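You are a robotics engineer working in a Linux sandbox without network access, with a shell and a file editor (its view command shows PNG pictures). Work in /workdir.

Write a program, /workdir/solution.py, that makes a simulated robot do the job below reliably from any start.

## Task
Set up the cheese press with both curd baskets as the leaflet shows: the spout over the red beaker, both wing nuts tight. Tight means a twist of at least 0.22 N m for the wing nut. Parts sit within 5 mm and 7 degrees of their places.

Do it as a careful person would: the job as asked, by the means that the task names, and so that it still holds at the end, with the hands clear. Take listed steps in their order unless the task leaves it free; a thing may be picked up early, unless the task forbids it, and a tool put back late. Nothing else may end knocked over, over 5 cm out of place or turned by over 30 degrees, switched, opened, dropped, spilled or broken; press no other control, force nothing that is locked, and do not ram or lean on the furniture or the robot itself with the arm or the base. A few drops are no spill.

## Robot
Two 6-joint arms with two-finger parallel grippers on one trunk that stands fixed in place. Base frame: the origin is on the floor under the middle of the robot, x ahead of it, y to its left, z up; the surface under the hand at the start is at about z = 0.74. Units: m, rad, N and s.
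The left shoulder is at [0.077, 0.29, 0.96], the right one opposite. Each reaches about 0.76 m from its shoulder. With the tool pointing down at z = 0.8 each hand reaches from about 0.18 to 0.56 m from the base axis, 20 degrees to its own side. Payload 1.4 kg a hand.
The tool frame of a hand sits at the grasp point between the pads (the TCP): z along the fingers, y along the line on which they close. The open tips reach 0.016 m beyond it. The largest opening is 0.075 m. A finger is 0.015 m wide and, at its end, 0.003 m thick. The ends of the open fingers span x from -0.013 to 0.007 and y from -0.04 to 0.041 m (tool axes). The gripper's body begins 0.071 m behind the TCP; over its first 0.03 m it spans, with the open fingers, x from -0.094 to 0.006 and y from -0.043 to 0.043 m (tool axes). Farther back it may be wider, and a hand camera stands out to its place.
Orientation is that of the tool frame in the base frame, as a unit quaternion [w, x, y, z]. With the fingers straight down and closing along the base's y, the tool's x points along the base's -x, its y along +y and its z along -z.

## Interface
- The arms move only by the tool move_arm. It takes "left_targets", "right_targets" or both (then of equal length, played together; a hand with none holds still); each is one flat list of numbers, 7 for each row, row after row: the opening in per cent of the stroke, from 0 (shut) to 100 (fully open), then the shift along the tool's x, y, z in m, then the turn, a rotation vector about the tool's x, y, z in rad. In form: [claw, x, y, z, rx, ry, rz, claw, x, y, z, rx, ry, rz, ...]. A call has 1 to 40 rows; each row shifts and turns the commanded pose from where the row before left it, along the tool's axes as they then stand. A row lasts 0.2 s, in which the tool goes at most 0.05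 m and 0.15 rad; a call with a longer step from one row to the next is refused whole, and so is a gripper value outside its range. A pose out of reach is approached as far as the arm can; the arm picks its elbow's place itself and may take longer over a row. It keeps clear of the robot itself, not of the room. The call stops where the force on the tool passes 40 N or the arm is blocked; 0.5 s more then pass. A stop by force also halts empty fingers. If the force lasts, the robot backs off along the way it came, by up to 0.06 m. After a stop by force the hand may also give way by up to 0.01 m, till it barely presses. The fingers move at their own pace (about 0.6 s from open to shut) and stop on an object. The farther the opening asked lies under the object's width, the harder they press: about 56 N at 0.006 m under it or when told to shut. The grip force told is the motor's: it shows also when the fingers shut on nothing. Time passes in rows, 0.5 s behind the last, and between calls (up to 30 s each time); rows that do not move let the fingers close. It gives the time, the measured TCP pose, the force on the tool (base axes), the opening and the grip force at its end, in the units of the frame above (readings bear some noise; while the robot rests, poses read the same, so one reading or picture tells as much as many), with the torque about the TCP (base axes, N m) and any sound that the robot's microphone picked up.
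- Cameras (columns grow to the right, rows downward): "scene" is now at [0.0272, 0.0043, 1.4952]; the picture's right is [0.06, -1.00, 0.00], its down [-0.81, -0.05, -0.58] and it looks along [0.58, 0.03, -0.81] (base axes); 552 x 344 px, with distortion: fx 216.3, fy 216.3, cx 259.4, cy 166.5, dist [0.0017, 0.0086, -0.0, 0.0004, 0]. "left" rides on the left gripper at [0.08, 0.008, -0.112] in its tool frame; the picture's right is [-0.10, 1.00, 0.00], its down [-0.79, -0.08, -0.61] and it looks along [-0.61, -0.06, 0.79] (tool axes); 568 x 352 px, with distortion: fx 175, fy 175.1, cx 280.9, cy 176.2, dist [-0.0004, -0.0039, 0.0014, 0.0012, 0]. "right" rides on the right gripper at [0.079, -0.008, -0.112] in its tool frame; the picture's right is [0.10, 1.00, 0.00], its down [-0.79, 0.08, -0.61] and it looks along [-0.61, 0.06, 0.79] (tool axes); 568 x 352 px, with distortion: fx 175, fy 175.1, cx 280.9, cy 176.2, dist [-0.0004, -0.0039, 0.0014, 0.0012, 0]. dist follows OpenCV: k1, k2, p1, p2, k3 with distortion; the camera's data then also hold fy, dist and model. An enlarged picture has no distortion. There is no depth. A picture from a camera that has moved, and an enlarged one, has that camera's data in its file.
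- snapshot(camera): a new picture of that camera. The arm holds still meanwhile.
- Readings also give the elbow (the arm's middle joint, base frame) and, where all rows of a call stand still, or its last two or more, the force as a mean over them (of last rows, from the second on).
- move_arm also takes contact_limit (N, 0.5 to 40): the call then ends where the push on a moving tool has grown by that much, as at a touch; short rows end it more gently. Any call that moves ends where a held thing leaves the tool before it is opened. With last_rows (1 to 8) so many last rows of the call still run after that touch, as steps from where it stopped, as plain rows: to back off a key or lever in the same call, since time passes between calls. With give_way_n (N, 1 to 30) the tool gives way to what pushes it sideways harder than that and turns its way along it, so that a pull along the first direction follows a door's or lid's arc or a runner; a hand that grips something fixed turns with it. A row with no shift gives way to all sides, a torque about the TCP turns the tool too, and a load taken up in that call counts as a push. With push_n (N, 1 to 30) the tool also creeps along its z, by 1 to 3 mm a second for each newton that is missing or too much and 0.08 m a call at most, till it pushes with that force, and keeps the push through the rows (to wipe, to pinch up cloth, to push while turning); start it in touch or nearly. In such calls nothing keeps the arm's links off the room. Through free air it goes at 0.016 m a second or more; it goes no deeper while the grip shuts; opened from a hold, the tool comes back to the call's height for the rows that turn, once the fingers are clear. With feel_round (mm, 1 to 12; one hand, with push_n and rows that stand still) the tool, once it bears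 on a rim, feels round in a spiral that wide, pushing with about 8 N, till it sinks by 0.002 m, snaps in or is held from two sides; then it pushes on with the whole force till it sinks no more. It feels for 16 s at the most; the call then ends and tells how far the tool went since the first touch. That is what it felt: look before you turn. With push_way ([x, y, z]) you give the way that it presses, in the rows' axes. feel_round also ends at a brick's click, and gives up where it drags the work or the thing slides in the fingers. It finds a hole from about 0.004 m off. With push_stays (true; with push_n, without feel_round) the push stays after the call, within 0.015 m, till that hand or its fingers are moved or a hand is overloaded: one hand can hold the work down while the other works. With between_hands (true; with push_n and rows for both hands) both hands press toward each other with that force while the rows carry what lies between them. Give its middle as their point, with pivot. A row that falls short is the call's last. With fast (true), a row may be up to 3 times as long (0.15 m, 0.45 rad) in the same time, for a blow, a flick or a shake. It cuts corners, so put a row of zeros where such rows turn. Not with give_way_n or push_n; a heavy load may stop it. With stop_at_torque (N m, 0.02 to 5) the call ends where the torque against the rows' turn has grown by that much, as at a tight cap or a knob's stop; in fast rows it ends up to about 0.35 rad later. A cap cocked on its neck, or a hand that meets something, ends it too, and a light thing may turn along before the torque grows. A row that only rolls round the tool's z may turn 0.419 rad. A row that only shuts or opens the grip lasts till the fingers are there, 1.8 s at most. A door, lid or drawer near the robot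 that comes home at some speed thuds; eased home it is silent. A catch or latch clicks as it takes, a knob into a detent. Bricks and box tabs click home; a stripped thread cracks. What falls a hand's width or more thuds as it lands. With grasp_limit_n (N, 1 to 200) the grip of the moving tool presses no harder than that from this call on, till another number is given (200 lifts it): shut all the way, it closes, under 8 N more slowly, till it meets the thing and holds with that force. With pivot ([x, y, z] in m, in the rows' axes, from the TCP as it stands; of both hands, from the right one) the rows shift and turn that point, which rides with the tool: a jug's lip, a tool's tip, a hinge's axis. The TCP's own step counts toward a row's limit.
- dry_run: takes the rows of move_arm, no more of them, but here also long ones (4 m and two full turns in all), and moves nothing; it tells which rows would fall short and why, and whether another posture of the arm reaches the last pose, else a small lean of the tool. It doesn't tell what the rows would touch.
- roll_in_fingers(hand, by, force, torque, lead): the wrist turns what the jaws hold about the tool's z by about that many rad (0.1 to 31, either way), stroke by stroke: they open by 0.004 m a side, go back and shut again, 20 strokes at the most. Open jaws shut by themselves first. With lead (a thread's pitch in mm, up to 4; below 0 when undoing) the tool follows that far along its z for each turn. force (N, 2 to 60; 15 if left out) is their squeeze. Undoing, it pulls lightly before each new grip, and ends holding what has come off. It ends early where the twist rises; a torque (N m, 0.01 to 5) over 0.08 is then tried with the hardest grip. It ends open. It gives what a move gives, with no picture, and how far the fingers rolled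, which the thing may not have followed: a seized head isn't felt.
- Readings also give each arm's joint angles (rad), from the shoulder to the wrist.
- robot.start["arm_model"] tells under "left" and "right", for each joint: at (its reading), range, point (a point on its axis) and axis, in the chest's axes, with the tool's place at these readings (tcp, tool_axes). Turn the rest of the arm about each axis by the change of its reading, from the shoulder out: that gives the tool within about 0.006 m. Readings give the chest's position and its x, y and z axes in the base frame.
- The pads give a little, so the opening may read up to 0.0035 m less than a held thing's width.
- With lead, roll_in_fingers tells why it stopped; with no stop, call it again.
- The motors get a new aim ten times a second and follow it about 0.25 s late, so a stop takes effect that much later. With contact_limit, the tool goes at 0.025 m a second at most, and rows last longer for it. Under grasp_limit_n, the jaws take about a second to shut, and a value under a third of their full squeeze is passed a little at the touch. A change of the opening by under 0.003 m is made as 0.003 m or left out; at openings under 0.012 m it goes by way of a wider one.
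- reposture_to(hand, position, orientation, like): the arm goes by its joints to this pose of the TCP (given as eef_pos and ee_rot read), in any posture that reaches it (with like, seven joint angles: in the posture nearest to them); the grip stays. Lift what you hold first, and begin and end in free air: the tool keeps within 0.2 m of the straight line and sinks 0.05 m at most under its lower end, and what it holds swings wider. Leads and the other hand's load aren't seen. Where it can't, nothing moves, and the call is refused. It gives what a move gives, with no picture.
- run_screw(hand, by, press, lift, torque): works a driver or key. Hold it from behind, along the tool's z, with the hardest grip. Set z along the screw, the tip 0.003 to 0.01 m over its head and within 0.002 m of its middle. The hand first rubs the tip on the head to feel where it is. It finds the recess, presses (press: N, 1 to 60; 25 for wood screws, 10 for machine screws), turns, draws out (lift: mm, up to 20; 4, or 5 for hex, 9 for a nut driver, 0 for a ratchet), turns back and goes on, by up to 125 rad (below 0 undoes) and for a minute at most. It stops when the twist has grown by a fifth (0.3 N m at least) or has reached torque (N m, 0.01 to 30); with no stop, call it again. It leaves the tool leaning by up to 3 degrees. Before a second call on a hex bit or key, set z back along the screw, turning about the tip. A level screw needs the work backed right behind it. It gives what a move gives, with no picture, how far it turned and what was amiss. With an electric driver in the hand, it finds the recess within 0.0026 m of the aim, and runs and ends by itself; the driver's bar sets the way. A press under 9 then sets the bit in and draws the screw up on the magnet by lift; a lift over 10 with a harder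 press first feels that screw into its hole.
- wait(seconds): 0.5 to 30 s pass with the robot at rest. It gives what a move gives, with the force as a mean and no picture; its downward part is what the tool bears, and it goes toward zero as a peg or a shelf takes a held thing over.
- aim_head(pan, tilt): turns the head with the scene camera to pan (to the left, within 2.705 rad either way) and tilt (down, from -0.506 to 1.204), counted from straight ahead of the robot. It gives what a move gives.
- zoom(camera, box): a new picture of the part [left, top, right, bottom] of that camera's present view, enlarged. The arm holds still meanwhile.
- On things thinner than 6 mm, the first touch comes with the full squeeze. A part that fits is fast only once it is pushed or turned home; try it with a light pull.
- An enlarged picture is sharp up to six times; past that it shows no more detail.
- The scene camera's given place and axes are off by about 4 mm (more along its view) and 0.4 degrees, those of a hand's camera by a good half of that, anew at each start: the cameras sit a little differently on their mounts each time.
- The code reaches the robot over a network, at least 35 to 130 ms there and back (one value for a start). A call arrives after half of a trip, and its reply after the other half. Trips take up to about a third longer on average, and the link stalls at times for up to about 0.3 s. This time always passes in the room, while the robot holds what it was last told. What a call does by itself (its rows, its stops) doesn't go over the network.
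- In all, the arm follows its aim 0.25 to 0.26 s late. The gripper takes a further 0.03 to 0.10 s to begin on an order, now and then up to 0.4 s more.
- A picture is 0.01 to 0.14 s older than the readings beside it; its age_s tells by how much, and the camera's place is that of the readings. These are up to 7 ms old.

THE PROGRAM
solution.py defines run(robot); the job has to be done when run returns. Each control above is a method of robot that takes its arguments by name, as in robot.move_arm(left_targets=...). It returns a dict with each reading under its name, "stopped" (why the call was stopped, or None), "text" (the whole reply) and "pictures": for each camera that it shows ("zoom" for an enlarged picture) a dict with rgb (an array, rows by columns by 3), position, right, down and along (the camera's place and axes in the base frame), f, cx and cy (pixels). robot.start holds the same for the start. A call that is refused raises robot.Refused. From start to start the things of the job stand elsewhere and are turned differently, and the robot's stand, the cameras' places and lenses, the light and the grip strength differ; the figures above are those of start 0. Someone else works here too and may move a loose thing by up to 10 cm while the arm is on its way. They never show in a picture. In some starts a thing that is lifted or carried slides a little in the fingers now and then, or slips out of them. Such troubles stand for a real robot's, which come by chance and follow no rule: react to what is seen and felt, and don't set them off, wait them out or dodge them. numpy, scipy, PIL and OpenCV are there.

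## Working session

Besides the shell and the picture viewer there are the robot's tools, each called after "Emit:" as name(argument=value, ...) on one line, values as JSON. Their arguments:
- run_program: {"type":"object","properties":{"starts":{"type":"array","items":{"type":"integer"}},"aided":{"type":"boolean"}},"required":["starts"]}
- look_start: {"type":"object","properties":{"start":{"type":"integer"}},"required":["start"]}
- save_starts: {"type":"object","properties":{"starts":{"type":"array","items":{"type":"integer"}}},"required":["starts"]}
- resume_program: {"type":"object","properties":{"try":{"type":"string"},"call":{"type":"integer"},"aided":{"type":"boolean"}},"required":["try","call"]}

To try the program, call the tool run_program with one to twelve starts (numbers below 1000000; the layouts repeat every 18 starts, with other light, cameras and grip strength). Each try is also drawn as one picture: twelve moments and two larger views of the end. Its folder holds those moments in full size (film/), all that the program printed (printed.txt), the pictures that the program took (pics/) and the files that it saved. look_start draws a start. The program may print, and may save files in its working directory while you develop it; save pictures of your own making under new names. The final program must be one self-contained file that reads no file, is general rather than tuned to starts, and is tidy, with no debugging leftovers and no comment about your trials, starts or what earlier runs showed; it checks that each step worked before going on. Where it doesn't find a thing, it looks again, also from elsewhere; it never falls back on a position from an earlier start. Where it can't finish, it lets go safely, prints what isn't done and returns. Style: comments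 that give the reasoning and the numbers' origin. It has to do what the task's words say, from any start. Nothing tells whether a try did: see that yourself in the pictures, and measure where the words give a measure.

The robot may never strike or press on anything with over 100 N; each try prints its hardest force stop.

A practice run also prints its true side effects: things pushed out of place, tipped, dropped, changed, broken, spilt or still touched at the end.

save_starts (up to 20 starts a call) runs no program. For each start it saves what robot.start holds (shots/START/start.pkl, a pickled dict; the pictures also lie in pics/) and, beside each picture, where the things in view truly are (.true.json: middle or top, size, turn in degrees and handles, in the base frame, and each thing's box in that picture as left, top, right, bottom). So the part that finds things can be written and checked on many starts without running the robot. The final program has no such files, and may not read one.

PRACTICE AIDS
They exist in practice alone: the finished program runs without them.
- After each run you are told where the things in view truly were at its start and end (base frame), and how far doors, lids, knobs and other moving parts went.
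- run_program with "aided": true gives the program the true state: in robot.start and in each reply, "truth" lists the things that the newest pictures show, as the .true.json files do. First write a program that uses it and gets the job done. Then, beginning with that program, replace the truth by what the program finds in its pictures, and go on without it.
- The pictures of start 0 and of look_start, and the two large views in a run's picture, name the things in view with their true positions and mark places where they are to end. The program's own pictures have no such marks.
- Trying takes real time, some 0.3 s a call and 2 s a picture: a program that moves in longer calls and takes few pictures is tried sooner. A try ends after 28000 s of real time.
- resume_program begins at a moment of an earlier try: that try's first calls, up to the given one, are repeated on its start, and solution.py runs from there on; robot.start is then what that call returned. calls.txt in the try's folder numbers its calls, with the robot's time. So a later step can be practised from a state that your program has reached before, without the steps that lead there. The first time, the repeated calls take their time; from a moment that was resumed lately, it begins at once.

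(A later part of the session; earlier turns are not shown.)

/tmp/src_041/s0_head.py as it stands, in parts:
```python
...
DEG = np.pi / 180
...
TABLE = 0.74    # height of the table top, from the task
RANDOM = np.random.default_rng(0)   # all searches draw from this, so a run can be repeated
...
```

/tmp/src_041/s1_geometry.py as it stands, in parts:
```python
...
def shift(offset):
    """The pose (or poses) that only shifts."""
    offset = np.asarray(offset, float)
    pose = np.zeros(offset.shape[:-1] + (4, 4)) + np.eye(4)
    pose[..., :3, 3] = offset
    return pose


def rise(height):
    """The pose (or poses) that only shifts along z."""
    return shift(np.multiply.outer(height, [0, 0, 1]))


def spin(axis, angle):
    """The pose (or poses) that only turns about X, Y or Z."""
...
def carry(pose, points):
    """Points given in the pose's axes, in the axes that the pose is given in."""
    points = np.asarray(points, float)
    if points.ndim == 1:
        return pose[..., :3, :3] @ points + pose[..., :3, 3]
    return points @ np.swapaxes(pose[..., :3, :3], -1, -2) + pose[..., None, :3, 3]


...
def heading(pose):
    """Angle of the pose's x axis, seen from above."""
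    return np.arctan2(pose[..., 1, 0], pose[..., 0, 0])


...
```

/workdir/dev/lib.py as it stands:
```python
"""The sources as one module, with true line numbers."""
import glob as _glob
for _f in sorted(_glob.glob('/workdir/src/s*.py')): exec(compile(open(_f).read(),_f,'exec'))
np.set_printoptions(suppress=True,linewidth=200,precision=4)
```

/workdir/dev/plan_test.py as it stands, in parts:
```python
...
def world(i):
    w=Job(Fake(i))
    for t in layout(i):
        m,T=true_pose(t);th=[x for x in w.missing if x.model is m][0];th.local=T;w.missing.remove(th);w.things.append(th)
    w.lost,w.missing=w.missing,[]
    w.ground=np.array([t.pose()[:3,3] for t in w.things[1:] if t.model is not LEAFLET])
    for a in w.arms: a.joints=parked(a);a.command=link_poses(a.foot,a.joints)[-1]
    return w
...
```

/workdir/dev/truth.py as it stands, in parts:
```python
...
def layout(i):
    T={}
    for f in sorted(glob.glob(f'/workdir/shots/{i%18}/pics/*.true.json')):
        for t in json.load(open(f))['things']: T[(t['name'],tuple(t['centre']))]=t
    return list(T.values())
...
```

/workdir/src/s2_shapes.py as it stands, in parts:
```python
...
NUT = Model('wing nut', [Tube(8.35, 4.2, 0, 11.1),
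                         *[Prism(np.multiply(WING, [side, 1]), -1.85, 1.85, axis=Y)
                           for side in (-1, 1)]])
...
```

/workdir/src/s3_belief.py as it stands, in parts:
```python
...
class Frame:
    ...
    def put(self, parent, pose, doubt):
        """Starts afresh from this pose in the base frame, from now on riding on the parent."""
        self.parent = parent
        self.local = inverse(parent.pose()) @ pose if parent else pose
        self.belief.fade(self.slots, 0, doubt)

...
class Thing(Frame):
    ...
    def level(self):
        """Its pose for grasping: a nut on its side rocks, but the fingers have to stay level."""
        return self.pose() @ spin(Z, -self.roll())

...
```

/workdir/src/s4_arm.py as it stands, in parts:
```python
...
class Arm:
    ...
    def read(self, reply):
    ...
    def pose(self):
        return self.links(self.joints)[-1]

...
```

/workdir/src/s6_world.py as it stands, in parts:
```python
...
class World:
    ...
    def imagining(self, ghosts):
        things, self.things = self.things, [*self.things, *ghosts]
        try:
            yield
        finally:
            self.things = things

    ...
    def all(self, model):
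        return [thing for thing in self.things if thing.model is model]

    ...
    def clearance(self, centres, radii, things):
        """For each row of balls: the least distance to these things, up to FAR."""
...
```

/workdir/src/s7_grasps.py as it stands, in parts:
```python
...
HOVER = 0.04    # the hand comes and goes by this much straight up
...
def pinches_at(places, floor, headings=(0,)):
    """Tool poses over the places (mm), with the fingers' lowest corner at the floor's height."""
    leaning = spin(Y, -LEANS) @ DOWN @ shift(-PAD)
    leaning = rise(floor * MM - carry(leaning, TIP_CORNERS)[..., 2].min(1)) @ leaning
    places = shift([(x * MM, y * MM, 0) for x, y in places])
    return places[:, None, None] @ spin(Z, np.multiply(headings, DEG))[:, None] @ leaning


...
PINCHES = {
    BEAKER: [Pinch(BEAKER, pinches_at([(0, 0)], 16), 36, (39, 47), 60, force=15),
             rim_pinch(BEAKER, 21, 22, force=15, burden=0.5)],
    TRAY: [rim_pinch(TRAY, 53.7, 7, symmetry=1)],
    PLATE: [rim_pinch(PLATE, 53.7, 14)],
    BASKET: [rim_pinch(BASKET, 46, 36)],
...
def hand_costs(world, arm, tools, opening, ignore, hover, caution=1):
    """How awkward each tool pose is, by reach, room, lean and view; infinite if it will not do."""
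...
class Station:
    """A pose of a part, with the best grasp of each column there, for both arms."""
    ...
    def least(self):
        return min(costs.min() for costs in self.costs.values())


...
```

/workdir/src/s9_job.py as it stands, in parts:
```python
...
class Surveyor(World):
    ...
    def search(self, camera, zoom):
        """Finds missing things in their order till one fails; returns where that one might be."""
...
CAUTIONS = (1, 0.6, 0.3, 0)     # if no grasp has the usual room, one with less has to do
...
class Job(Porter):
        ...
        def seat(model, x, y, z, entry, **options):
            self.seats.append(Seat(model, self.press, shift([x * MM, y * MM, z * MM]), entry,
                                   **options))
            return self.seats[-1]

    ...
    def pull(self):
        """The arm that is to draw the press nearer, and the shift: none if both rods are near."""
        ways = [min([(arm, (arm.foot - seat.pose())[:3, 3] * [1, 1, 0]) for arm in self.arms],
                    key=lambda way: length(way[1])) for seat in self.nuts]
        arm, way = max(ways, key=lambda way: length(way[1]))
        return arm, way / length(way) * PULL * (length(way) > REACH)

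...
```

```bash
cd /workdir && cat dev/plan_test.py dev/truth.py && cat dev/hooks.py && cat runs/045_start100/printed.txt | head -30; ls runs/045_start100 | head -20
```

```text
from truth import *
import time,sys
def world(i):
    w=Job(Fake(i))
    for t in layout(i):
        m,T=true_pose(t);th=[x for x in w.missing if x.model is m][0];th.local=T;w.missing.remove(th);w.things.append(th)
    w.lost,w.missing=w.missing,[]
    w.ground=np.array([t.pose()[:3,3] for t in w.things[1:] if t.model is not LEAFLET])
    for a in w.arms: a.joints=parked(a);a.command=link_poses(a.foot,a.joints)[-1]
    return w
if __name__=='__main__':
  for i in map(int,sys.argv[1:]) if sys.argv[1:] else range(18):
    t0=time.time();w=world(i);out=[];legs=[]
    def move(th,c,to):
        lean=lambda T:f'{np.degrees(np.arcsin(-T[2,0])):.0f}';m=th.model
        a=c.arm;a.way=c;c.roll=np.eye(4);a.held=th;th.put(a,a.pose()@inverse(c.tool),np.zeros((6,6)));c.turn=to.arrival(w,a);a.held=a.way=None
        legs.append(f"{c.arm.side[0]}{PINCHES[m].index(c.pinch)}/{c.cost:.1f}/>{lean(to.pose()@c.turn@c.tool)}");w.c=c.cost
        th.put(to.base,to.pose()@(c.turn if m is not WASHER else np.eye(4)),np.zeros((6,6)))
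    w.move=move
    for n in w.all(NUT): w.make_way(n)
    if legs: out.append('ASIDE:'+'+'.join(legs))
    w.nuts.sort(key=lambda seat: -seat.pose()[0, 3])
    for seat in w.seats[:-2]+w.nuts:
        legs=[]
        if seat is w.bar:
            arm,pull=w.pull()
            if pull.any():
                class Stop(Exception): pass
                def travel(arm,T): out.append(f'PULL:{arm.side[0]} {(pull*1e3).round()} grip {((inverse(w.press.pose())@T@rise(.04))[:3,3]*1e3).round()} lean {np.degrees(np.arccos(-T[2,2])):.0f} q {arm.solve(T).round(1)}');raise Stop
                w.travel=travel
                try: w.draw_near(w.press.pose()[:3,3]);out.append('NOPULL')
                except Stop: pass
                w.press.local=shift(pull)@w.press.local
                out.append('free %.0f'%(1e3*w.clearance(carry(w.press.pose(),PRESS.inside)[None],0,[t for t in w.things if t.parent is not w.press and t is not w.press])[0]))
        try: w.fill(seat)
        except Trouble: legs.append('FAIL')
        if len(legs)>1 or w.c>3 or 'FAIL' in legs: out.append(seat.model.name[:3]+':'+'+'.join(legs))
    for s in w.nuts:
        if s.part:
            s.part.local=s.part.local@rise(-.006)
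    for s in w.nuts:
        if s.part: sw=max((Swing(w,a,s.part) for a in w.arms),key=lambda swing:swing.span-swing.cost/2);out.append(f'sw {sw.arm.side[0]}{sw.span/DEG:.0f}')
    print(i,' '.join(out),'%.0fs'%(time.time()-t0),flush=True)
from lib import *
import json,glob,pickle
NAMES={'press base':PRESS,'whey beaker':BEAKER,'spouted tray':TRAY,'drip plate':PLATE,'curd basket':BASKET,'wooden follower':FOLLOWER,'press bar':BAR,'steel washer':WASHER,'wing nut':NUT,'parts board':BOARD,'leaflet':LEAFLET}
def true_pose(t):
    m=NAMES[t['name']];R=spin(Z,t['yaw']*DEG)
    if m is NUT and t['tilt']>45: R=R@spin(X,np.pi/2)
    mid=m.middle.copy()
    if m is LEAFLET: R=R@spin(Z,np.pi)
    T=shift(t['centre'])@R@shift(-mid)
    if abs(T[2,3]-TABLE)<.0015: T[2,3]=TABLE
    return m,T
def layout(i):
    T={}
    for f in sorted(glob.glob(f'/workdir/shots/{i%18}/pics/*.true.json')):
        for t in json.load(open(f))['things']: T[(t['name'],tuple(t['centre']))]=t
    return list(T.values())
class Fake:
    Refused=ValueError
    def __init__(s,i): s.start=pickle.load(open(f'/workdir/shots/{i}/start.pkl','rb'))
    def aim_head(s,**k): pass
    def snapshot(s,camera): return s.start
"""Development harness: call counting, logging of fits, checkpoints."""
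from truth import *
import lib,time,os,functools,traceback
class Proxy:
    def __init__(s,robot): s._r=robot;s.n=0;s.start=robot.start;s.Refused=robot.Refused;s.last=robot.start;s.clock=robot.start['clock'];s.truth=[]
    def __getattr__(s,k):
        if k.startswith('_'): raise AttributeError(k)
        f=getattr(s._r,k)
        def g(**kw):
            r=f(**kw);s.n+=1;s.last=r;s.clock=r.get('clock',s.clock)
            if 'left_eef_pos' in r: s.reading=r
            if r.get('truth'): s.truth=r['truth']
            if r.get('stopped'): say('STOPPED',r['stopped'])
            if 'out of reach' in r.get('text',''): say('STOPPED',[l for l in r['text'].splitlines() if 'out of reach' in l])
            for line in r.get('text','').splitlines():
                if any(w in line.lower() for w in('sound','heard','thud','click','crack')): say('SOUND',line)
            return r
        return g
    def __getstate__(s): return {'n':s.n}
    def __setstate__(s,d): s.__dict__.update(d)
G={'log':open('log.txt','a') if 'runs' in os.getcwd() else None,'t0':time.time(),'k':0,'fits':[]}
def say(*a): print(f"[{G['robot'].n:4d} {G['robot'].clock:5.0f}s {time.time()-G['t0']:4.0f}]",*a,file=G['log'],flush=True)
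def mm(v): return np.round(np.asarray(v)*1e3,1)
def md(g): return f'{mm(g[:3])} {np.degrees(g[3:]).round(1)}'
def overlay(pic,fits):
    im=pic.rgb.copy()
    for f in fits:
        for T,c in((f.expected,(255,0,255)),(f.pose,(0,255,0))):
            for u in pic.project(carry(T,f.points))[::1 if c[1] else 3]: cv2.circle(im,tuple((u*16).astype(int)),12,c,-1,cv2.LINE_AA,4)
    return im
_fit=World.fit
def fit(self,pic,thing,*jolt):
    f=_fit(self,pic,thing,*jolt)
    if G.get('quiet') or G.get('many') and not(f and f.score>.5): return f
    if not hasattr(pic,'k'): G['k']=pic.k=G['robot'].n;pic.fits=[]
    if f is None: say('  fit',pic.camera.name,thing.model.name,'not in view');return f
    if jolt and pic.fits and f.score<pic.fits[-1].score+.06: return f
    g=gap(f.expected,f.pose);pic.fits.append(f);R=thing.pose()[:3,:3]
    say(f'  {"JOLT" if jolt else "fit"} {pic.camera.name} {thing.model.name} n={len(f.points)} sc={f.score:.2f} d={md(np.r_[R@g[:3],R@g[3:]])} chi={np.sqrt(g@f.prior@g):.1f} sig={mm(np.sqrt(f.doubt.diagonal()[:3]))}')
    os.makedirs('fits',exist_ok=True);cv2.imwrite(f'fits/{pic.k:04d}.jpg',overlay(pic,pic.fits)[...,::-1],[cv2.IMWRITE_JPEG_QUALITY,80])
    return f
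World.fit=fit
_suppose=World.suppose
def suppose(s,cam,th,poses,*a,**k):
    G['many']=len(poses)>3
    try: return _suppose(s,cam,th,poses,*a,**k)
    finally: G['many']=False
World.suppose=suppose
_find=Search.find
def find(self,thing):
    G['quiet']=True
    try: r=_find(self,thing)
    finally: G['quiet']=False
    say('find',self.camera.name,thing.model.name,'MISSING '+str(np.round(r,3).tolist()) if thing in self.world.missing else f'{thing.pose()[:3,3].round(3)} tilt {np.degrees(tilt(thing.pose())):.0f} {off_truth(thing)}');return r
Search.find=find
def off_truth(th):
    m=th.model;ts=[t for t in G['robot'].truth if NAMES.get(t['name']) is m]
    if not ts: return ''
    c=carry(th.pose(),m.middle);t=min(ts,key=lambda t:length(c-t['centre']))
    return f"| est-true {mm(c-t['centre'])} true {t['centre']} tilt {t['tilt']} yaw {t['yaw']}"
def wrap(cls,name,fmt):
    f=getattr(cls,name)
    @functools.wraps(f)
    def g(self,*a,**k):
        r=f(self,*a,**k);say(name,fmt(self,r,*a,**k));return r
    setattr(cls,name,g)
wrap(Arm,'settle',lambda s,r,tool,point=PAD,**k:f'{s.side} miss {mm(s.miss(tool,point))} {np.degrees(length(gap(s.pose(),tool)[3:])):.2f}')
wrap(Arm,'lower',lambda s,r,tool,point=PAD,**k:f'{s.side} above {mm(r)} miss {mm(s.miss(tool,point))} F {G["robot"].last[s.side+"_force"]}')
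if os.environ.get('STEER'): wrap(Arm,'steer',lambda s,r,tool,point,onward=0,free=0:f'      miss {mm(s.miss(rise(onward)@tool,point))} rot {np.degrees(gap(s.pose(),tool)[3:]).round(2)} lead {mm(s.lead[:3])}')
wrap(Arm,'grip',lambda s,r,o,**k:f'{s.side} {mm(o)} -> {mm(s.width)} {s.squeeze}N')
wrap(World,'travel',lambda s,r,arm,goal:f'{arm.side} to {arm.pose()[:3,3].round(3)} q {arm.joints.round(2)}')
def calib(job):
    for a in job.arms: say(a.side,'dq',np.degrees(a.offset).round(1),'sag',mm(a.sag),'foot',mm(a.foot_error),'cam',md(gap(a.camera.mount,a.camera.local)))
def compare(job,only=None):
    G['robot'].snapshot(camera='scene')
    for t in G['robot'].last.get('truth',[]):
        m=NAMES[t['name']]
        if only is not None and m is not only.model or not job.all(m): continue
        th=min(job.all(m),key=lambda th:length(carry(th.pose(),m.middle)-t['centre']))
        if only in(None,th): say('  truth',m.name,'est-true',mm(carry(th.pose(),m.middle)-t['centre']),'true',t['centre'],'tilt',t['tilt'],'est',np.degrees(tilt(th.pose())).round(1),'yaw',t['yaw'])
def checkpoint(job,name):
    pickle.dump(job,open(f'{name}.pkl','wb'));say('CHECKPOINT',name,'call',job.robot.n)
for _cls in (Model,Pinch):
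    def _red(self): 
        for k,v in vars(lib).items():
            if v is self: return (_get,(k,))
        for m,ps in PINCHES.items():
            if self in ps: return (_pinch,(m,ps.index(self)))
    _cls.__reduce__=_red
def _get(k): return getattr(lib,k)
def _pinch(m,i): return PINCHES[m][i]
def begin(robot):
    G['robot']=Proxy(robot);return G['robot']
def resume(robot,path):
    job=pickle.load(open(path,'rb'));n=job.robot.n;job.robot.__init__(robot);job.robot.n=n;G['robot']=job.robot
    for a in job.arms: a.offset,a.sag,a.foot_error,a.play=np.split(a.errors,[6,11,14])
    return job
def which(robot): return int(os.getcwd().split('start')[-1].split('_')[0])

def truths(job,names=('wing nut',)):
    r=G['robot'].snapshot(camera='scene')
    for t in r.get('truth',[]):
        if t['name'] in names: say('  TRUTH',{k:v for k,v in t.items() if k not in('box','size','name')})
def shot(job,name,arm,point,r=.04):
    ims=[]
    for cam in (arm.camera,job.scene):
        px=cam.pixels(point+r*np.r_[np.eye(3),-np.eye(3)]);ims.append(cv2.resize(cam.enlarge(px.min(0),px.max(0)).rgb,(568,352)))
    cv2.imwrite(f'shot_{name}.jpg',np.vstack(ims)[...,::-1])
def state(arm,tag=''):
    r=G['robot'].reading;T=arm.pose();A=arm.links(arm.aim())[-1];g=gap(T,A);R=T[:3,:3]
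    say(tag,'pad',mm(carry(T,PAD)),'lag',md(np.r_[R@g[:3],R@g[3:]]),'F',r[arm.side+'_force'],'M',r[arm.side+'_moment'],'w',mm(arm.width),'held',mm(arm.held.pose()[:3,3]) if arm.held else '')

def before(cls,name,fmt):
    f=getattr(cls,name)
    @functools.wraps(f)
    def g(self,*a,**k):
        say('>>',name,fmt(self,*a,**k))
        try: return f(self,*a,**k)
        except Trouble as t:
            if not hasattr(t,'told'): t.told=1;say('!! TROUBLE',t,'@',' < '.join(f'{x.name}:{x.lineno}' for x in traceback.extract_tb(t.__traceback__)[::-1] if x.name!='g'))
            raise
    setattr(cls,name,g)
def lean(T): return f'{np.degrees(np.arcsin(-T[2,0])):.0f}'
before(Porter,'move',lambda s,th,c,to:f"{th.model.name} {th.pose()[:3,3].round(3)} {c.arm.side} pinch {PINCHES[th.model].index(c.pinch)} cost {c.cost:.1f} lean {lean(th.level()@c.tool)} tilt {np.degrees(tilt(th.pose())):.0f} roll {np.degrees(np.arcsin(th.pose()[2,0])):.0f} to {to.base.model.name} {to.pose()[:3,3].round(3)} tilt {np.degrees(tilt(to.pose())):.0f}")
for _n in('recover','clear_hands','survey','trace'): before(Porter,_n,lambda s,*a:'')
before(Porter,'put_away',lambda s,a:a.side)
before(Porter,'peek',lambda s,t,l:t.model.name)
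before(Porter,'lose',lambda s,t:t.model.name)
wrap(Porter,'seek',lambda s,r,t,p,poses,*a:f'{t.model.name} {len(poses)} poses {r} tilt {np.degrees(tilt(t.pose())):.0f} {off_truth(t)}')
wrap(Seat,'arrival',lambda s,r,w,a:f'lean {lean(s.pose()@r@a.way.roll@inverse(a.held.local))} slid {md(gap(a.way.tool,a.way.roll@inverse(a.held.local)))}')
_move=Porter.move
def move(s,th,c,to):
    _move(s,th,c,to);say('== moved',th.model.name,'off seat',md(gap(to.base.pose()@to.place,th.pose())),off_truth(th))
Porter.move=move
wrap(Surveyor,'calibrate',lambda s,r,a:f"{a.side} dq {np.degrees(a.offset).round(1)} foot {mm(a.foot_error)} {off_truth(s.press)}")
wrap(Swing,'stroke',lambda s,r,step,sink,tw:f'turned {r[0]/DEG:.0f} tight {r[1]} span {s.span/DEG:.0f} last {np.round(tw[-6:],2)} {off_truth(s.nut)}')
wrap(Swing,'bite',lambda s,r:f'at {s.swung/DEG:.0f} play {r/DEG:.0f} width {mm(s.arm.width)}')
def _stepper(name):
    f=getattr(Job,name)
    @functools.wraps(f)
    def g(self,*a):
        if G['log'] and not any(x.held or x.way for x in self.arms) and not G.get('depth'): checkpoint(self,f'cp{self.robot.n:04d}')
        G['depth']=G.get('depth',0)+1
        try: return f(self,*a)
        finally: G['depth']-=1
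    setattr(Job,name,g);before(Job,name,lambda s,*a:' '.join(x.model.name if hasattr(x,'model') else str(x) for x in a))
for _n in('get_ready','fill','draw_near','screw'): _stepper(_n)
def full(robot,path=None):
    """The whole program, or its rest from a checkpoint."""
    try:
        if path:
            job=resume(robot,path);job.unfold=lambda:0
            if job.ground is not None: job.get_ready=lambda:0
            Job.__getstate__=lambda s:{k:v for k,v in vars(s).items() if k not in('unfold','get_ready')}
            job.undone=['x']*13;lib.Job=lambda r:setattr(lib,'Job',Job) or job;lib.run(job.robot)
        else: lib.run(begin(robot))
    except Enough as e: say('ENOUGH',e);print('ENOUGH',e)
    except BaseException: say(traceback.format_exc());raise
    import resource;u=resource.getrusage(resource.RUSAGE_SELF);say('END cpu',round(u.ru_utime+u.ru_stime),'MB',u.ru_maxrss//1024)

_let_go=Porter.let_go
def let_go(s,arm,seat,turn):
    if seat.rods:
        th=arm.held;off=(th.pose()-seat.pose())[:3,3];v=(th.pose()-arm.camera.pose())[:3,3];a=np.arctan2(v[1],v[0])
        say('ONROD',th.model.name,'along,across,z',mm(spin(Z,-a)[:3,:3]@off),'elev %.0f'%np.degrees(np.arcsin(-v[2]/length(v))),'tilt %.1f'%np.degrees(tilt(th.pose())))
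    return _let_go(s,arm,seat,turn)
Porter.let_go=let_go
class Enough(BaseException): pass
_recover=Porter.recover
def recover(s):
    G['troubles']=G.get('troubles',0)+1
    if G['troubles']>G.get('most',14): raise Enough('too many troubles')
    return _recover(s)
Porter.recover=recover
_send=Arm.send
def send(s,*a,**k):
    if G.get('robot') and time.time()-G['t0']>G.get('minutes',130)*60: raise Enough('out of real time')
    return _send(s,*a,**k)
Arm.send=send
def fast():
    """Only two strokes a nut."""
    G['minutes']=55;_stroke=Swing.stroke
    def stroke(s,*a):
        r=_stroke(s,*a);s.count=getattr(s,'count',0)+1
        if s.count==2: raise StopIteration
        return r
    Swing.stroke=stroke;_screw=Job.screw
    def screw(s,seat,tight):
        if getattr(seat,'done',0): return 0
        try: _screw(s,seat,tight)
        except StopIteration: seat.done=1
        return 0
    Job.screw=screw
Trouble: the right arm was stopped in row 5 (right hand): the held thing left the tool; the commanded pose is now the measured one.
Trouble: neither arm can bring the wing nut to its place.
Trouble: neither arm can bring the wing nut to its place.
Trouble: neither arm can bring the wing nut to its place.
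Trouble: neither arm can bring the wing nut to its place.
Trouble: neither arm can bring the wing nut to its place.
Trouble: neither arm can bring the wing nut to its place.
Trouble: neither arm can bring the wing nut to its place.
Trouble: neither arm can bring the wing nut to its place.
Trouble: neither arm can bring the wing nut to its place.
Trouble: neither arm can bring the wing nut to its place.
Given up: ten tries have failed.
Not done: the wing nut is not in place; the wing nuts are not tight.
calls.txt
film
film.png
pics
printed.txt
solution.py
```

```bash
cd /workdir && cat > dev/t49.py <<'E'
from plan_test import *
i=int(sys.argv[1])
for t in layout(i): print(t['name'],t['centre'],t['tilt'],t['yaw'])
w=world(i)
for n in w.all(NUT):
    for g in w.ghosts: g.local=shift(w.pull()[1])@w.press.pose()
    print(n.pose()[:3,3].round(3))
    for c in CAUTIONS:
        s=Station(w,n,n.level(),caution=c)
        with w.imagining(w.ghosts): g=Station(w,n,n.level(),caution=c)
        print('  caution',c,'now %.1f'%s.least(),'ghost %.1f'%g.least(),{(k[0].side[0],PINCHES[NUT].index(k[1])):int((v<np.inf).sum()) for k,v in s.costs.items() if v.min()<np.inf})
E
cd dev && python t49.py 10; cd ..; grep -n -i "left the tool" runs/045_start100/calls.txt | head; wc -l runs/045_start100/calls.txt; head -c 600 runs/045_start100/calls.txt
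```

```text
press base [0.331, 0.072, 0.851] 0 -88.0
whey beaker [0.506, 0.132, 0.756] 0 -121.0
spouted tray [0.229, -0.134, 0.749] 0 -105.0
drip plate [0.536, -0.047, 0.752] 0 -83.0
curd basket [0.253, 0.281, 0.766] 0 4.0
wooden follower [0.288, 0.457, 0.756] 0 -136.0
curd basket [0.471, 0.31, 0.766] 0 65.0
wooden follower [0.526, 0.464, 0.756] 0 173.0
press bar [0.404, -0.439, 0.749] 0 138.0
steel washer [0.452, -0.165, 0.757] 0 -84.0
steel washer [0.498, -0.16, 0.757] 0 -84.0
wing nut [0.18, 0.112, 0.748] 90 65.0
wing nut [0.431, -0.292, 0.748] 90 162.0
parts board [0.427, -0.168, 0.748] 0 -84.0
leaflet [0.725, 0.17, 0.873] 0 -86.0
[0.17  0.117 0.748]
  caution 1 now inf ghost inf {}
  caution 0.6 now inf ghost inf {}
  caution 0.3 now inf ghost inf {}
  caution 0 now 5.9 ghost inf {('l', 1): 1, ('r', 1): 1}
[ 0.427 -0.303  0.748]
  caution 1 now 0.7 ghost 0.7 {('r', 1): 26, ('r', 2): 26, ('r', 3): 30}
  caution 0.6 now 0.7 ghost 0.7 {('r', 1): 27, ('r', 2): 27, ('r', 3): 32}
  caution 0.3 now 0.7 ghost 0.7 {('r', 1): 27, ('r', 2): 29, ('r', 3): 32}
  caution 0 now 0.7 ghost 0.7 {('r', 1): 27, ('r', 2): 29, ('r', 3): 32}
1263 runs/045_start100/calls.txt
1 1.2 s aim_head
2 1.3 s snapshot
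3 2.9 s move_arm
4 5.1 s move_arm
5 6.7 s move_arm
6 8.3 s move_arm
7 12.3 s move_arm
8 13.9 s move_arm
9 13.9 s zoom
10 14.2 s zoom
11 14.3 s zoom
12 14.3 s zoom
13 14.4 s zoom
14 14.5 s zoom
15 14.6 s zoom
16 14.7 s zoom
17 14.8 s zoom
18 14.9 s zoom
19 16.4 s zoom
20 17.9 s zoom
21 18.3 s zoom
22 18.8 s zoom
23 19.3 s zoom
24 19.8 s zoom
25 20.0 s zoom
26 20.2 s zoom
27 20.4 s zoom
28 20.8 s zoom
29 20.9 s zoom
30 21.2 s zoom
31 21.8 s zoom
32 22.4 s zoom
33 28.9 s move_arm
34 28.9 s zoom
35 34.6 s move_arm
36 34.7 s zoom
37 40.5 s move_arm
38 40.6 s zoom
3
```

View /workdir/runs/045_start100/film.png

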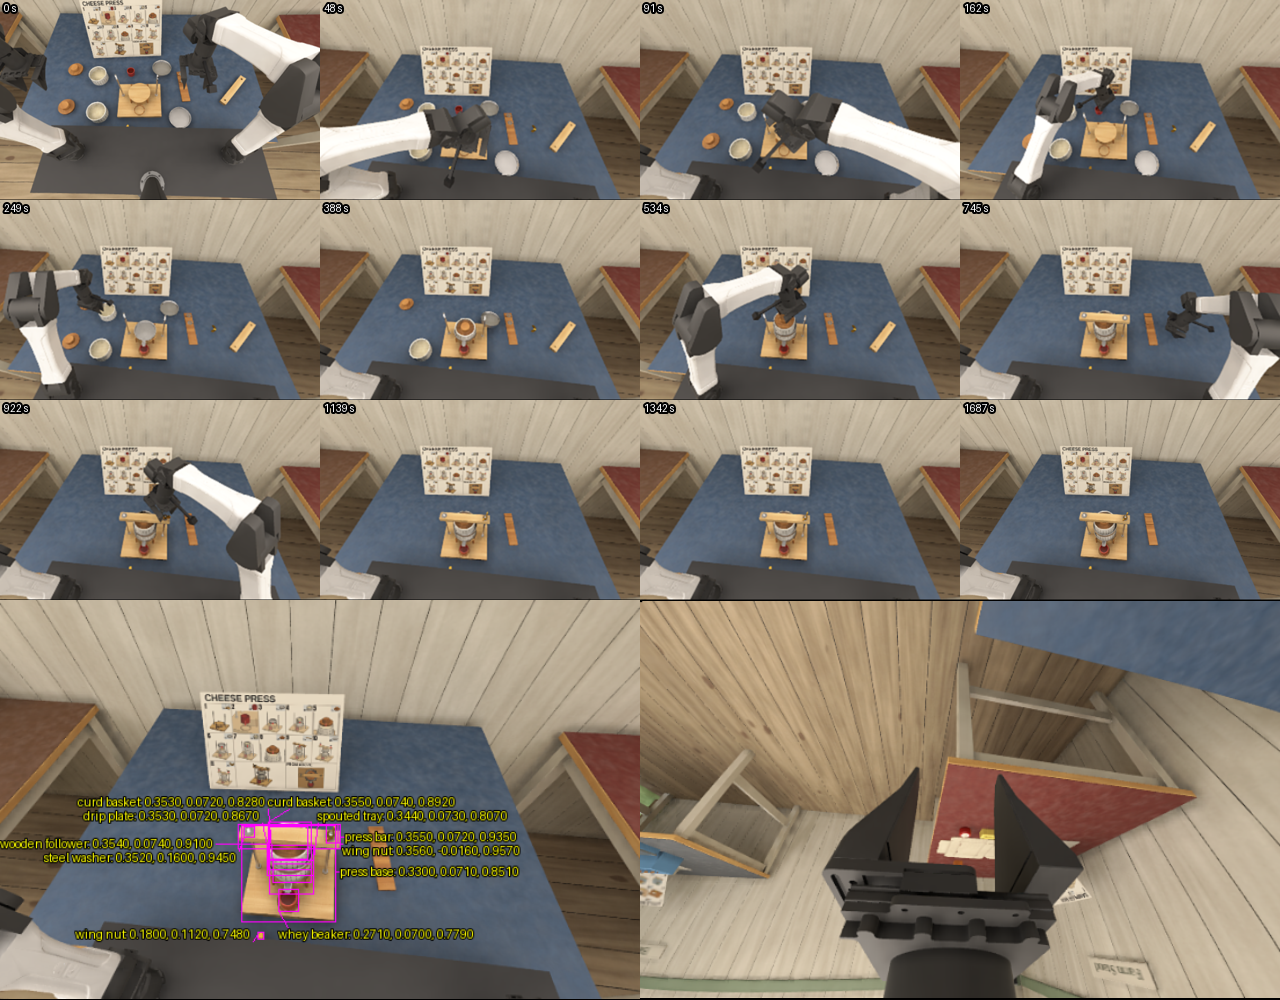

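```bash
cd /workdir && cat > tools/drops.py <<'E'
import glob,re,sys
n=0
for f in sorted(glob.glob('runs/0[3-9]*_start*/log.txt')):
    L=open(f).read().splitlines();n+=1
    last=None
    for i,l in enumerate(L):
        m=re.search(r'>> move (.*?) \[',l)
        if m: last=m.group(1)
        if 'TROUBLE' in l and 'left the tool' in l:
            where=l.split('@')[1]
            where='/'.join(x for x in re.findall(r'(\w+):\d+',where) if x in('travel','pick_up','set_down','lower','settle','stroke','glide','put_away','let_go'))
            nxt=[x for x in L[i:i+60] if re.search(r'find \w+ '+last+'|seek '+last,x)][:1]
            s=re.sub(r'^\[.*?\] ','',nxt[0]) if nxt else ''
            s=re.sub(r'\| est-true \[.*?\]','',s).replace(last,'')
            print(f.split('/')[1][:3],f.split('start')[1].split('/')[0],last[:8],where[:28],s[:30],s[-52:] if 'true' in s else '')
print(n)
E
python tools/drops.py | cut -c1-150; for d in runs/045_start*; do echo -n "$(basename $d | cut -c10-): "; grep -c 'left the tool' $d/printed.txt | tr '\n' ' '; done
```

```text
031 13 wing nut glide/settle/set_down find scene  MISSING [[0.7, 0.2 
031 13 wing nut travel/set_down/put_away  
035 13 wing nut lower/set_down find scene  MISSING [] 
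035 14 wing nut lower/set_down find scene  MISSING [[0.572, 0 
036 48 wing nut glide/let_go/let_go/set_down  
036 51 bar travel/set_down find scene  [ 0.488 -0.26   0. tilt 0  true [0.49, -0.264, 0.749] tilt 0 yaw -145.0
041 56 wing nut travel/set_down find scene  MISSING [[0.41, 0. 
041 56 wing nut travel/set_down  
041 58 drip pla travel/set_down find scene  MISSING [[0.443, - 
041 60 basket travel/set_down find scene  [0.43  0.238 0.74   tilt 0  true [0.431, 0.236, 0.766] tilt 0 yaw -78.0
041 68 wing nut glide/pick_up find scene  MISSING [[0.401, 0 
041 68 wing nut travel/set_down find scene  [0.435 0.064 0.748  tilt 91  true [0.448, 0.06, 0.748] tilt 90 yaw 75.0
044 84 follower travel/set_down find scene  [0.482 0.5   0.74  ] tilt 0  true [0.483, 0.499, 0.756] tilt 0 yaw 50.0
044 90 wing nut travel/set_down find scene  [ 0.407 -0.072  0. tilt 88  true [0.411, -0.058, 0.748] tilt 90 yaw 0.0
044 94 washer glide/settle/set_down seek  1 poses True tilt 1  tru e tilt 1  true [0.512, 0.06, 0.945] tilt 0 yaw -86.0
71
100: 1 101: 1 102: 0 103: 0 104: 0 105: 2 106: 0 107: 0 96: 0 97: 1 98: 1 99: 0 
```

```bash
cd /workdir && cat > dev/t50.py <<'E'
from plan_test import *
def built(i):
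    w=world(i);w.nuts.sort(key=lambda seat: -seat.pose()[0, 3])
    w.press.local=shift(w.pull()[1])@w.press.local
    taken=[]
    for s in w.seats[:-2]:
        th=[t for t in w.all(s.model) if t not in taken][0];taken.append(th);s.part=th;th.put(w.press,w.press.pose()@s.place,np.zeros((6,6)))
    a,b=w.all(NUT);w.things.remove(b)
    return w,a
if __name__=='__main__':
  R=pinches_at([(0,0)],1.5,range(0,360,15)).reshape(-1,4,4)
  for i in map(int,sys.argv[1:]):
    w,n=built(i);c=w.press.pose()[:3,3];print(i,c.round(3),round(heading(w.press.pose())/DEG))
    others=[t for t in w.things if t is not n]
    for x in np.arange(c[0]+.2,0.14,-.025):
        row=''
        for y in np.arange(c[1]+.2,c[1]-.21,-.025):
            for z in (0,.008,.022,None):
                if z is None: break
                T=shift([x,y,TABLE+z+.00835])@spin(Z,RANDOM.uniform(0,7))@spin(X,np.pi/2)@rise(-.0095)
                if w.clearance(carry(T,NUT.solid)[None],0,others)[0]>-.001: break
            if z is None: row+=' . ';continue
            n.local=T;ch='#'
            for k,cau in enumerate((1,.3)):
                if Station(w,n,T,caution=cau).least()<np.inf: ch='Ee'[k];break
            c2='#'
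            for k,cau in enumerate((1,.3)):
                if min(hand_costs(w,a,shift([x,y,TABLE+z])@R,.056,n,HOVER,cau).min() for a in w.arms)<np.inf: c2='Rr'[k];break
            row+=ch+c2+("'" if z else ' ')
        print('%.3f'%x,row,flush=True)
E
cd dev; (python t50.py 10 > /tmp/a.txt &  python t50.py 13 > /tmp/b.txt; wait); cat /tmp/a.txt /tmp/b.txt
```

```text
10 [0.355 0.073 0.737] -88
0.555 ER ER ER ER ER ER ER ER ER ER ER ER ER ER ER ER ER 
0.530 ER ER ER ER ER ER ER ER ER ER ER ER ER ER ER ER ER 
0.505 ER ER ER ER ER ER ER ER ER ER ER ER ER ER ER ER ER'
0.480 ER ER ER ER ER ER ER ER ER ER ER ER ER ER ER ER ER 
0.455 ER ER ER ER ER ER ER er #r ER #R #r ER ER ER ER ER 
0.430 ER ER ER ER ER'eR'ER'#R'##'##'#R'ER'ER'ER ER ER ER 
0.405 ER ER ER ER'ER'ER' .  .  .  .  . ER'#R'ER'ER ER ER 
0.380 ER ER ER ER'eR'##' .  .  .  .  . ##'e#'#R ER ER ER 
0.355 ER ER ER ER'ER' .  .  .  .  .  . ##' . er ER ER ER 
0.330 ER ER ER ER'ER'##' .  .  .  .  . e#'#R'e# ER ER ER 
0.305 ER ER ER ER'ER'#R' .  .  .  .  . #R'ER'ER'ER ER ER 
0.280 ER ER ER ER'ER'ER'ER' .  .  . #R'#R'ER'ER ER ER ER 
0.255 ER ER ER ER'ER'#R'ER' .  .  . eR'ER'ER'ER'ER ER ER 
0.230 ER ER ER eR ER'ER'ER'eR' . ##'ER'ER'##'eR ER ER ER 
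0.205 ER ER #R #r ## e# ## ## ## ## ## ## E# ER ER ER ER 
0.180 #R ER #r e# ## er ## e# ## ## e# er er #R eR ER eR 
0.155 ## ## ## ## ## ## ## ## ## ## ## ## ## ## ## ## ## 
13 [0.502 0.11  0.737] 0
0.702 ER ER ER ER eR #R #R #r ## ## ## ## ## ## ## #r ER 
0.677 ER ER ER ER eR ER ER #R ## ## ## ## ## #R ER ER #R 
0.652 ER ER ER ER #R #R eR #r ## ## ## ## ## ER ER ER ER 
0.627 ER ER ER ER ER ## ## ## ##'## ## ## ##'#R'eR ER ER 
0.602 ER ER ER ER ER ER'#R'#r' . ##'ER'ER'ER'ER'ER ER ER 
0.577 ER ER ER ER ER ER'##'##' . ##'##'ER'ER'ER'ER ER ER 
0.552 ER ER ER ER ER #R'##' .  .  .  . ##'##'ER'ER ER ER 
0.527 ER ER ER ER ER ER' .  .  .  .  .  .  . ER'ER ER ER 
0.502 ER ER ER ER #R ER' .  .  .  .  .  .  . ER'ER ER ER 
0.477 ER ER ER ER ER ER' .  .  .  .  .  .  . ER'ER ER ER 
0.452 ER ER ER ER ER ER' .  .  .  . ER'#R'ER'ER'ER ER ER 
0.427 ER ER ER ER ER ER'eR'##' . ##'ER'ER'ER'ER'ER ER ER 
0.402 ER ER ER ER ER ER'ER'ER' . ER'ER'ER'ER'ER'ER ER ER 
0.377 ER ER ER ER ER ER ER'ER ER'#R #R'#R #R ER'ER ER ER 
0.352 ER ER ER ER ER ER ER ER ER ER ER ER ER ER ER ER ER 
0.327 ER ER ER ER ER ER ER ER ER ER ER ER ER ER ER ER ER 
0.302 ER ER ER ER ER ER ER ER ER ER ER ER ER ER ER ER ER 
0.277 ER ER ER ER ER ER ER ER ER ER ER ER ER ER ER ER ER 
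0.252 ER ER ER ER ER ER ER ER ER ER ER ER ER ER ER ER ER 
0.227 ER ER ER ER ER ER ER ER ER ER ER ER ER ER ER ER ER 
0.202 ER ER ER ER ER ER ER ER ER ER ER ER ER ER ER ER ER 
0.177 #R ER ER eR #R eR eR eR eR #R eR #R #R #R #R ER #R 
0.152 ## ## ## ## ## ## ## ## ## ## ## ## ## ## ## ## ## 
```

```bash
cd /workdir && cat tools/sub.py tools/stub_fast.py dev/t47.py dev/t48.py && sed -n 1,36p src/s0_head.py && grep -n "def " src/s1_geometry.py src/s5_vision.py
```

```text
def sub(p,*pairs):
    p='/workdir/'+(p if '/' in p else 'src/'+p);s=open(p).read()
    for a,b in pairs:
        assert a in s,(p,a);s=s.replace(a,b)
    open(p,'w').write(s)
def cut(p,start,end,new):
    p='/workdir/'+(p if '/' in p else 'src/'+p);s=open(p).read();a=s.index(start);b=s.index(end,a) if end else len(s)
    open(p,'w').write(s[:a]+new+s[b:])
import sys;sys.path.insert(0,'/workdir/dev')
from hooks import full,fast
def run(robot):
    fast();full(robot)
from data import *
import sys,time
def panoramas(run):
    d=f'/workdir/runs/{run}/pics/';fs=sorted(glob.glob(d+'*_zoom.json'),key=lambda f:int(f.split('/')[-1].split('_')[0]));out=[];cur=[]
    J=[json.load(open(f)) for f in fs];key=[(round(j['cx']/500-.55),round(j['cy']/320-.55)) if j['position'][2]>1.4 else None for j in J]
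    out=[fs[i:i+9] for i in range(len(fs)) if key[i:i+9]==[(a,b) for a in(1,0,-1) for b in(1,0,-1)]]
    return out
def replay(run,k):
    r=RunReplay(run);r.tiles=[]
    for f in panoramas(run)[k]:
        j=json.load(open(f));r.tiles.append((cv2.imread(f[:-4]+'png')[...,::-1].copy(),j['f'],np.array([j['cx'],j['cy']])))
    w=Job(r)
    for a,q in zip(w.arms,r.d['joints']): a.joints=q
    return r,w
if __name__=='__main__':
  _t=Search.trial
  def trial(s,th,pic,pose):
    r=_t(s,th,pic,pose)
    if r[3]: s.trials.append((r[0],r[1],r[3].score,s.camera.pose()@r[3].pose))
    return r
  Search.trial=trial
  for a in sys.argv[1:]:
    run,k=a.split(':');r,w=replay(run,int(k));s=Search(w,w.scene,3);s.trials=[]
    for th in list(w.missing)[:-2]: s.find(th)
    out=[]
    for th in w.missing[-2:]:
        s.trials=[];t0=time.time();left=s.find(th);b=max(s.trials,key=lambda t:t[0],default=None)
        out.append(('MISS%d '%len(left) if th in w.missing else 'ok ')+(f'{b[0]:.2f} sc {b[2]:.2f} at {b[3][:3,3].round(3)} tilt {np.degrees(tilt(b[3])):.0f} n={len(s.trials)}' if b else '')+f' {time.time()-t0:.0f}s')
    print(a,[t.model.name[:4] for t in w.missing],*out,sep=' | ',flush=True)
    cv2.imwrite(f'/tmp/tint{run[-2:]}.png',np.vstack([s.picture.rgb[...,::-1],PALETTE[s.tints[1]]]))
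from data import *
import sys,time
def panoramas(run):
    d=f'/workdir/runs/{run}/pics/';fs=sorted(glob.glob(d+'*_zoom.json'),key=lambda f:int(f.split('/')[-1].split('_')[0]));out=[];cur=[]
    J=[json.load(open(f)) for f in fs];key=[(round(j['cx']/500-.55),round(j['cy']/320-.55)) if j['position'][2]>1.4 else None for j in J]
    out=[fs[i:i+9] for i in range(len(fs)) if key[i:i+9]==[(a,b) for a in(1,0,-1) for b in(1,0,-1)]]
    return out
def replay(run,k):
    r=RunReplay(run);r.tiles=[]
    for f in panoramas(run)[k]:
        j=json.load(open(f));r.tiles.append((cv2.imread(f[:-4]+'png')[...,::-1].copy(),j['f'],np.array([j['cx'],j['cy']])))
    w=Job(r)
    for a,q in zip(w.arms,r.d['joints']): a.joints=q
    return r,w
if __name__=='__main__':
  _t=Search.trial
  def trial(s,th,pic,pose):
    r=_t(s,th,pic,pose)
    if r[3]: s.trials.append((r[0],r[1],r[3].score,s.camera.pose()@r[3].pose))
    return r
  Search.trial=trial
  for a in sys.argv[1:]:
    run,k=a.split(':');r,w=replay(run,int(k));s=Search(w,w.scene,3);s.trials=[]
    for th in list(w.missing)[:-2]: s.find(th)
    out=[]
    w.missing.append(Thing(w.belief,NUT,np.eye(4)))
    for th in w.missing[-3:]:
        s.trials=[];t0=time.time();left=s.find(th);b=max(s.trials,key=lambda t:t[0],default=None)
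        out.append(('MISS%d '%len(left) if th in w.missing else 'ok ')+(f'{b[0]:.2f}/{b[2]:.2f} {b[3][:3,3].round(2)}' if b else '')+f' {time.time()-t0:.0f}s')
    print(a,[t.model.name[:4] for t in w.missing],*out,sep=' | ',flush=True)
    cv2.imwrite(f'/tmp/tint{run[-2:]}.png',np.vstack([s.picture.rgb[...,::-1],PALETTE[s.tints[1]]]))
"""Sets up the cheese press in the leaflet's order.

The arms' readings are degrees off, while the parts fit within a millimetre.  So the program
keeps one Kalman filter over the arms' errors, the cameras' mounts and every part's pose, and
feeds it with edge-model fits from enlarged pictures.  Contact is sensed as lag: the soft arm
falls behind its command when something bears it.

Poses are 4x4 matrices, in metres and radians.  The parts' sizes are written in millimetres;
they were measured in enlarged pictures of the parts.
"""
from contextlib import contextmanager, suppress
from functools import cached_property
from itertools import product

import cv2
import numpy as np
from scipy.linalg import block_diag
from scipy.sparse.csgraph import dijkstra
from scipy.spatial import ConvexHull
from scipy.spatial.transform import Rotation

MM = 1e-3
DEG = np.pi / 180
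X, Y, Z = range(3)
TABLE = 0.74    # height of the table top, from the task
RANDOM = np.random.default_rng(0)   # all searches draw from this, so a run can be repeated


class Trouble(Exception):
    """A step did not work out."""


class Slip(Trouble):
    """What the fingers held has left them."""


src/s1_geometry.py:3:def shift(offset):
src/s1_geometry.py:11:def rise(height):
src/s1_geometry.py:16:def spin(axis, angle):
src/s1_geometry.py:27:def nudge(step):
src/s1_geometry.py:36:def inverse(pose):
src/s1_geometry.py:43:def gap(start, end):
src/s1_geometry.py:50:def carry(pose, points):
src/s1_geometry.py:58:def adjoint(pose):
src/s1_geometry.py:66:def length(vector):
src/s1_geometry.py:70:def heading(pose):
src/s1_geometry.py:75:def tilt(pose):
src/s1_geometry.py:80:def upright(pose, height):
src/s1_geometry.py:85:def wrapped(angle, period=2 * np.pi):
src/s5_vision.py:6:def camera_pose(data):
src/s5_vision.py:16:    def __init__(self, robot, belief, data, arm=None):
src/s5_vision.py:30:    def pixels(self, points):
src/s5_vision.py:35:    def enlarge(self, low, high):
src/s5_vision.py:54:    def panorama(self, zoom):
src/s5_vision.py:69:    def __init__(self, camera, rgb, f, centre):
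src/s5_vision.py:75:    def slope(self, *order):
src/s5_vision.py:79:    def knee(self):
src/s5_vision.py:83:    def project(self, points):
src/s5_vision.py:87:    def inside(self, pixels, border=4):
src/s5_vision.py:90:    def strength(self, slope):
src/s5_vision.py:93:    def edge_map(self, level):
src/s5_vision.py:108:    def nearest_edges(self, pixels, normals, reach):
src/s5_vision.py:130:    def __init__(self, picture, expected, doubt, outline, rough):
src/s5_vision.py:141:    def linearise(self, pose):
src/s5_vision.py:152:    def rough_poses(self):
src/s5_vision.py:179:    def penalty(self, steps):
src/s5_vision.py:183:    def residuals(self, pose, reach):
src/s5_vision.py:188:    def refine(self, pose):
src/s5_vision.py:201:    def evidence(self):
```

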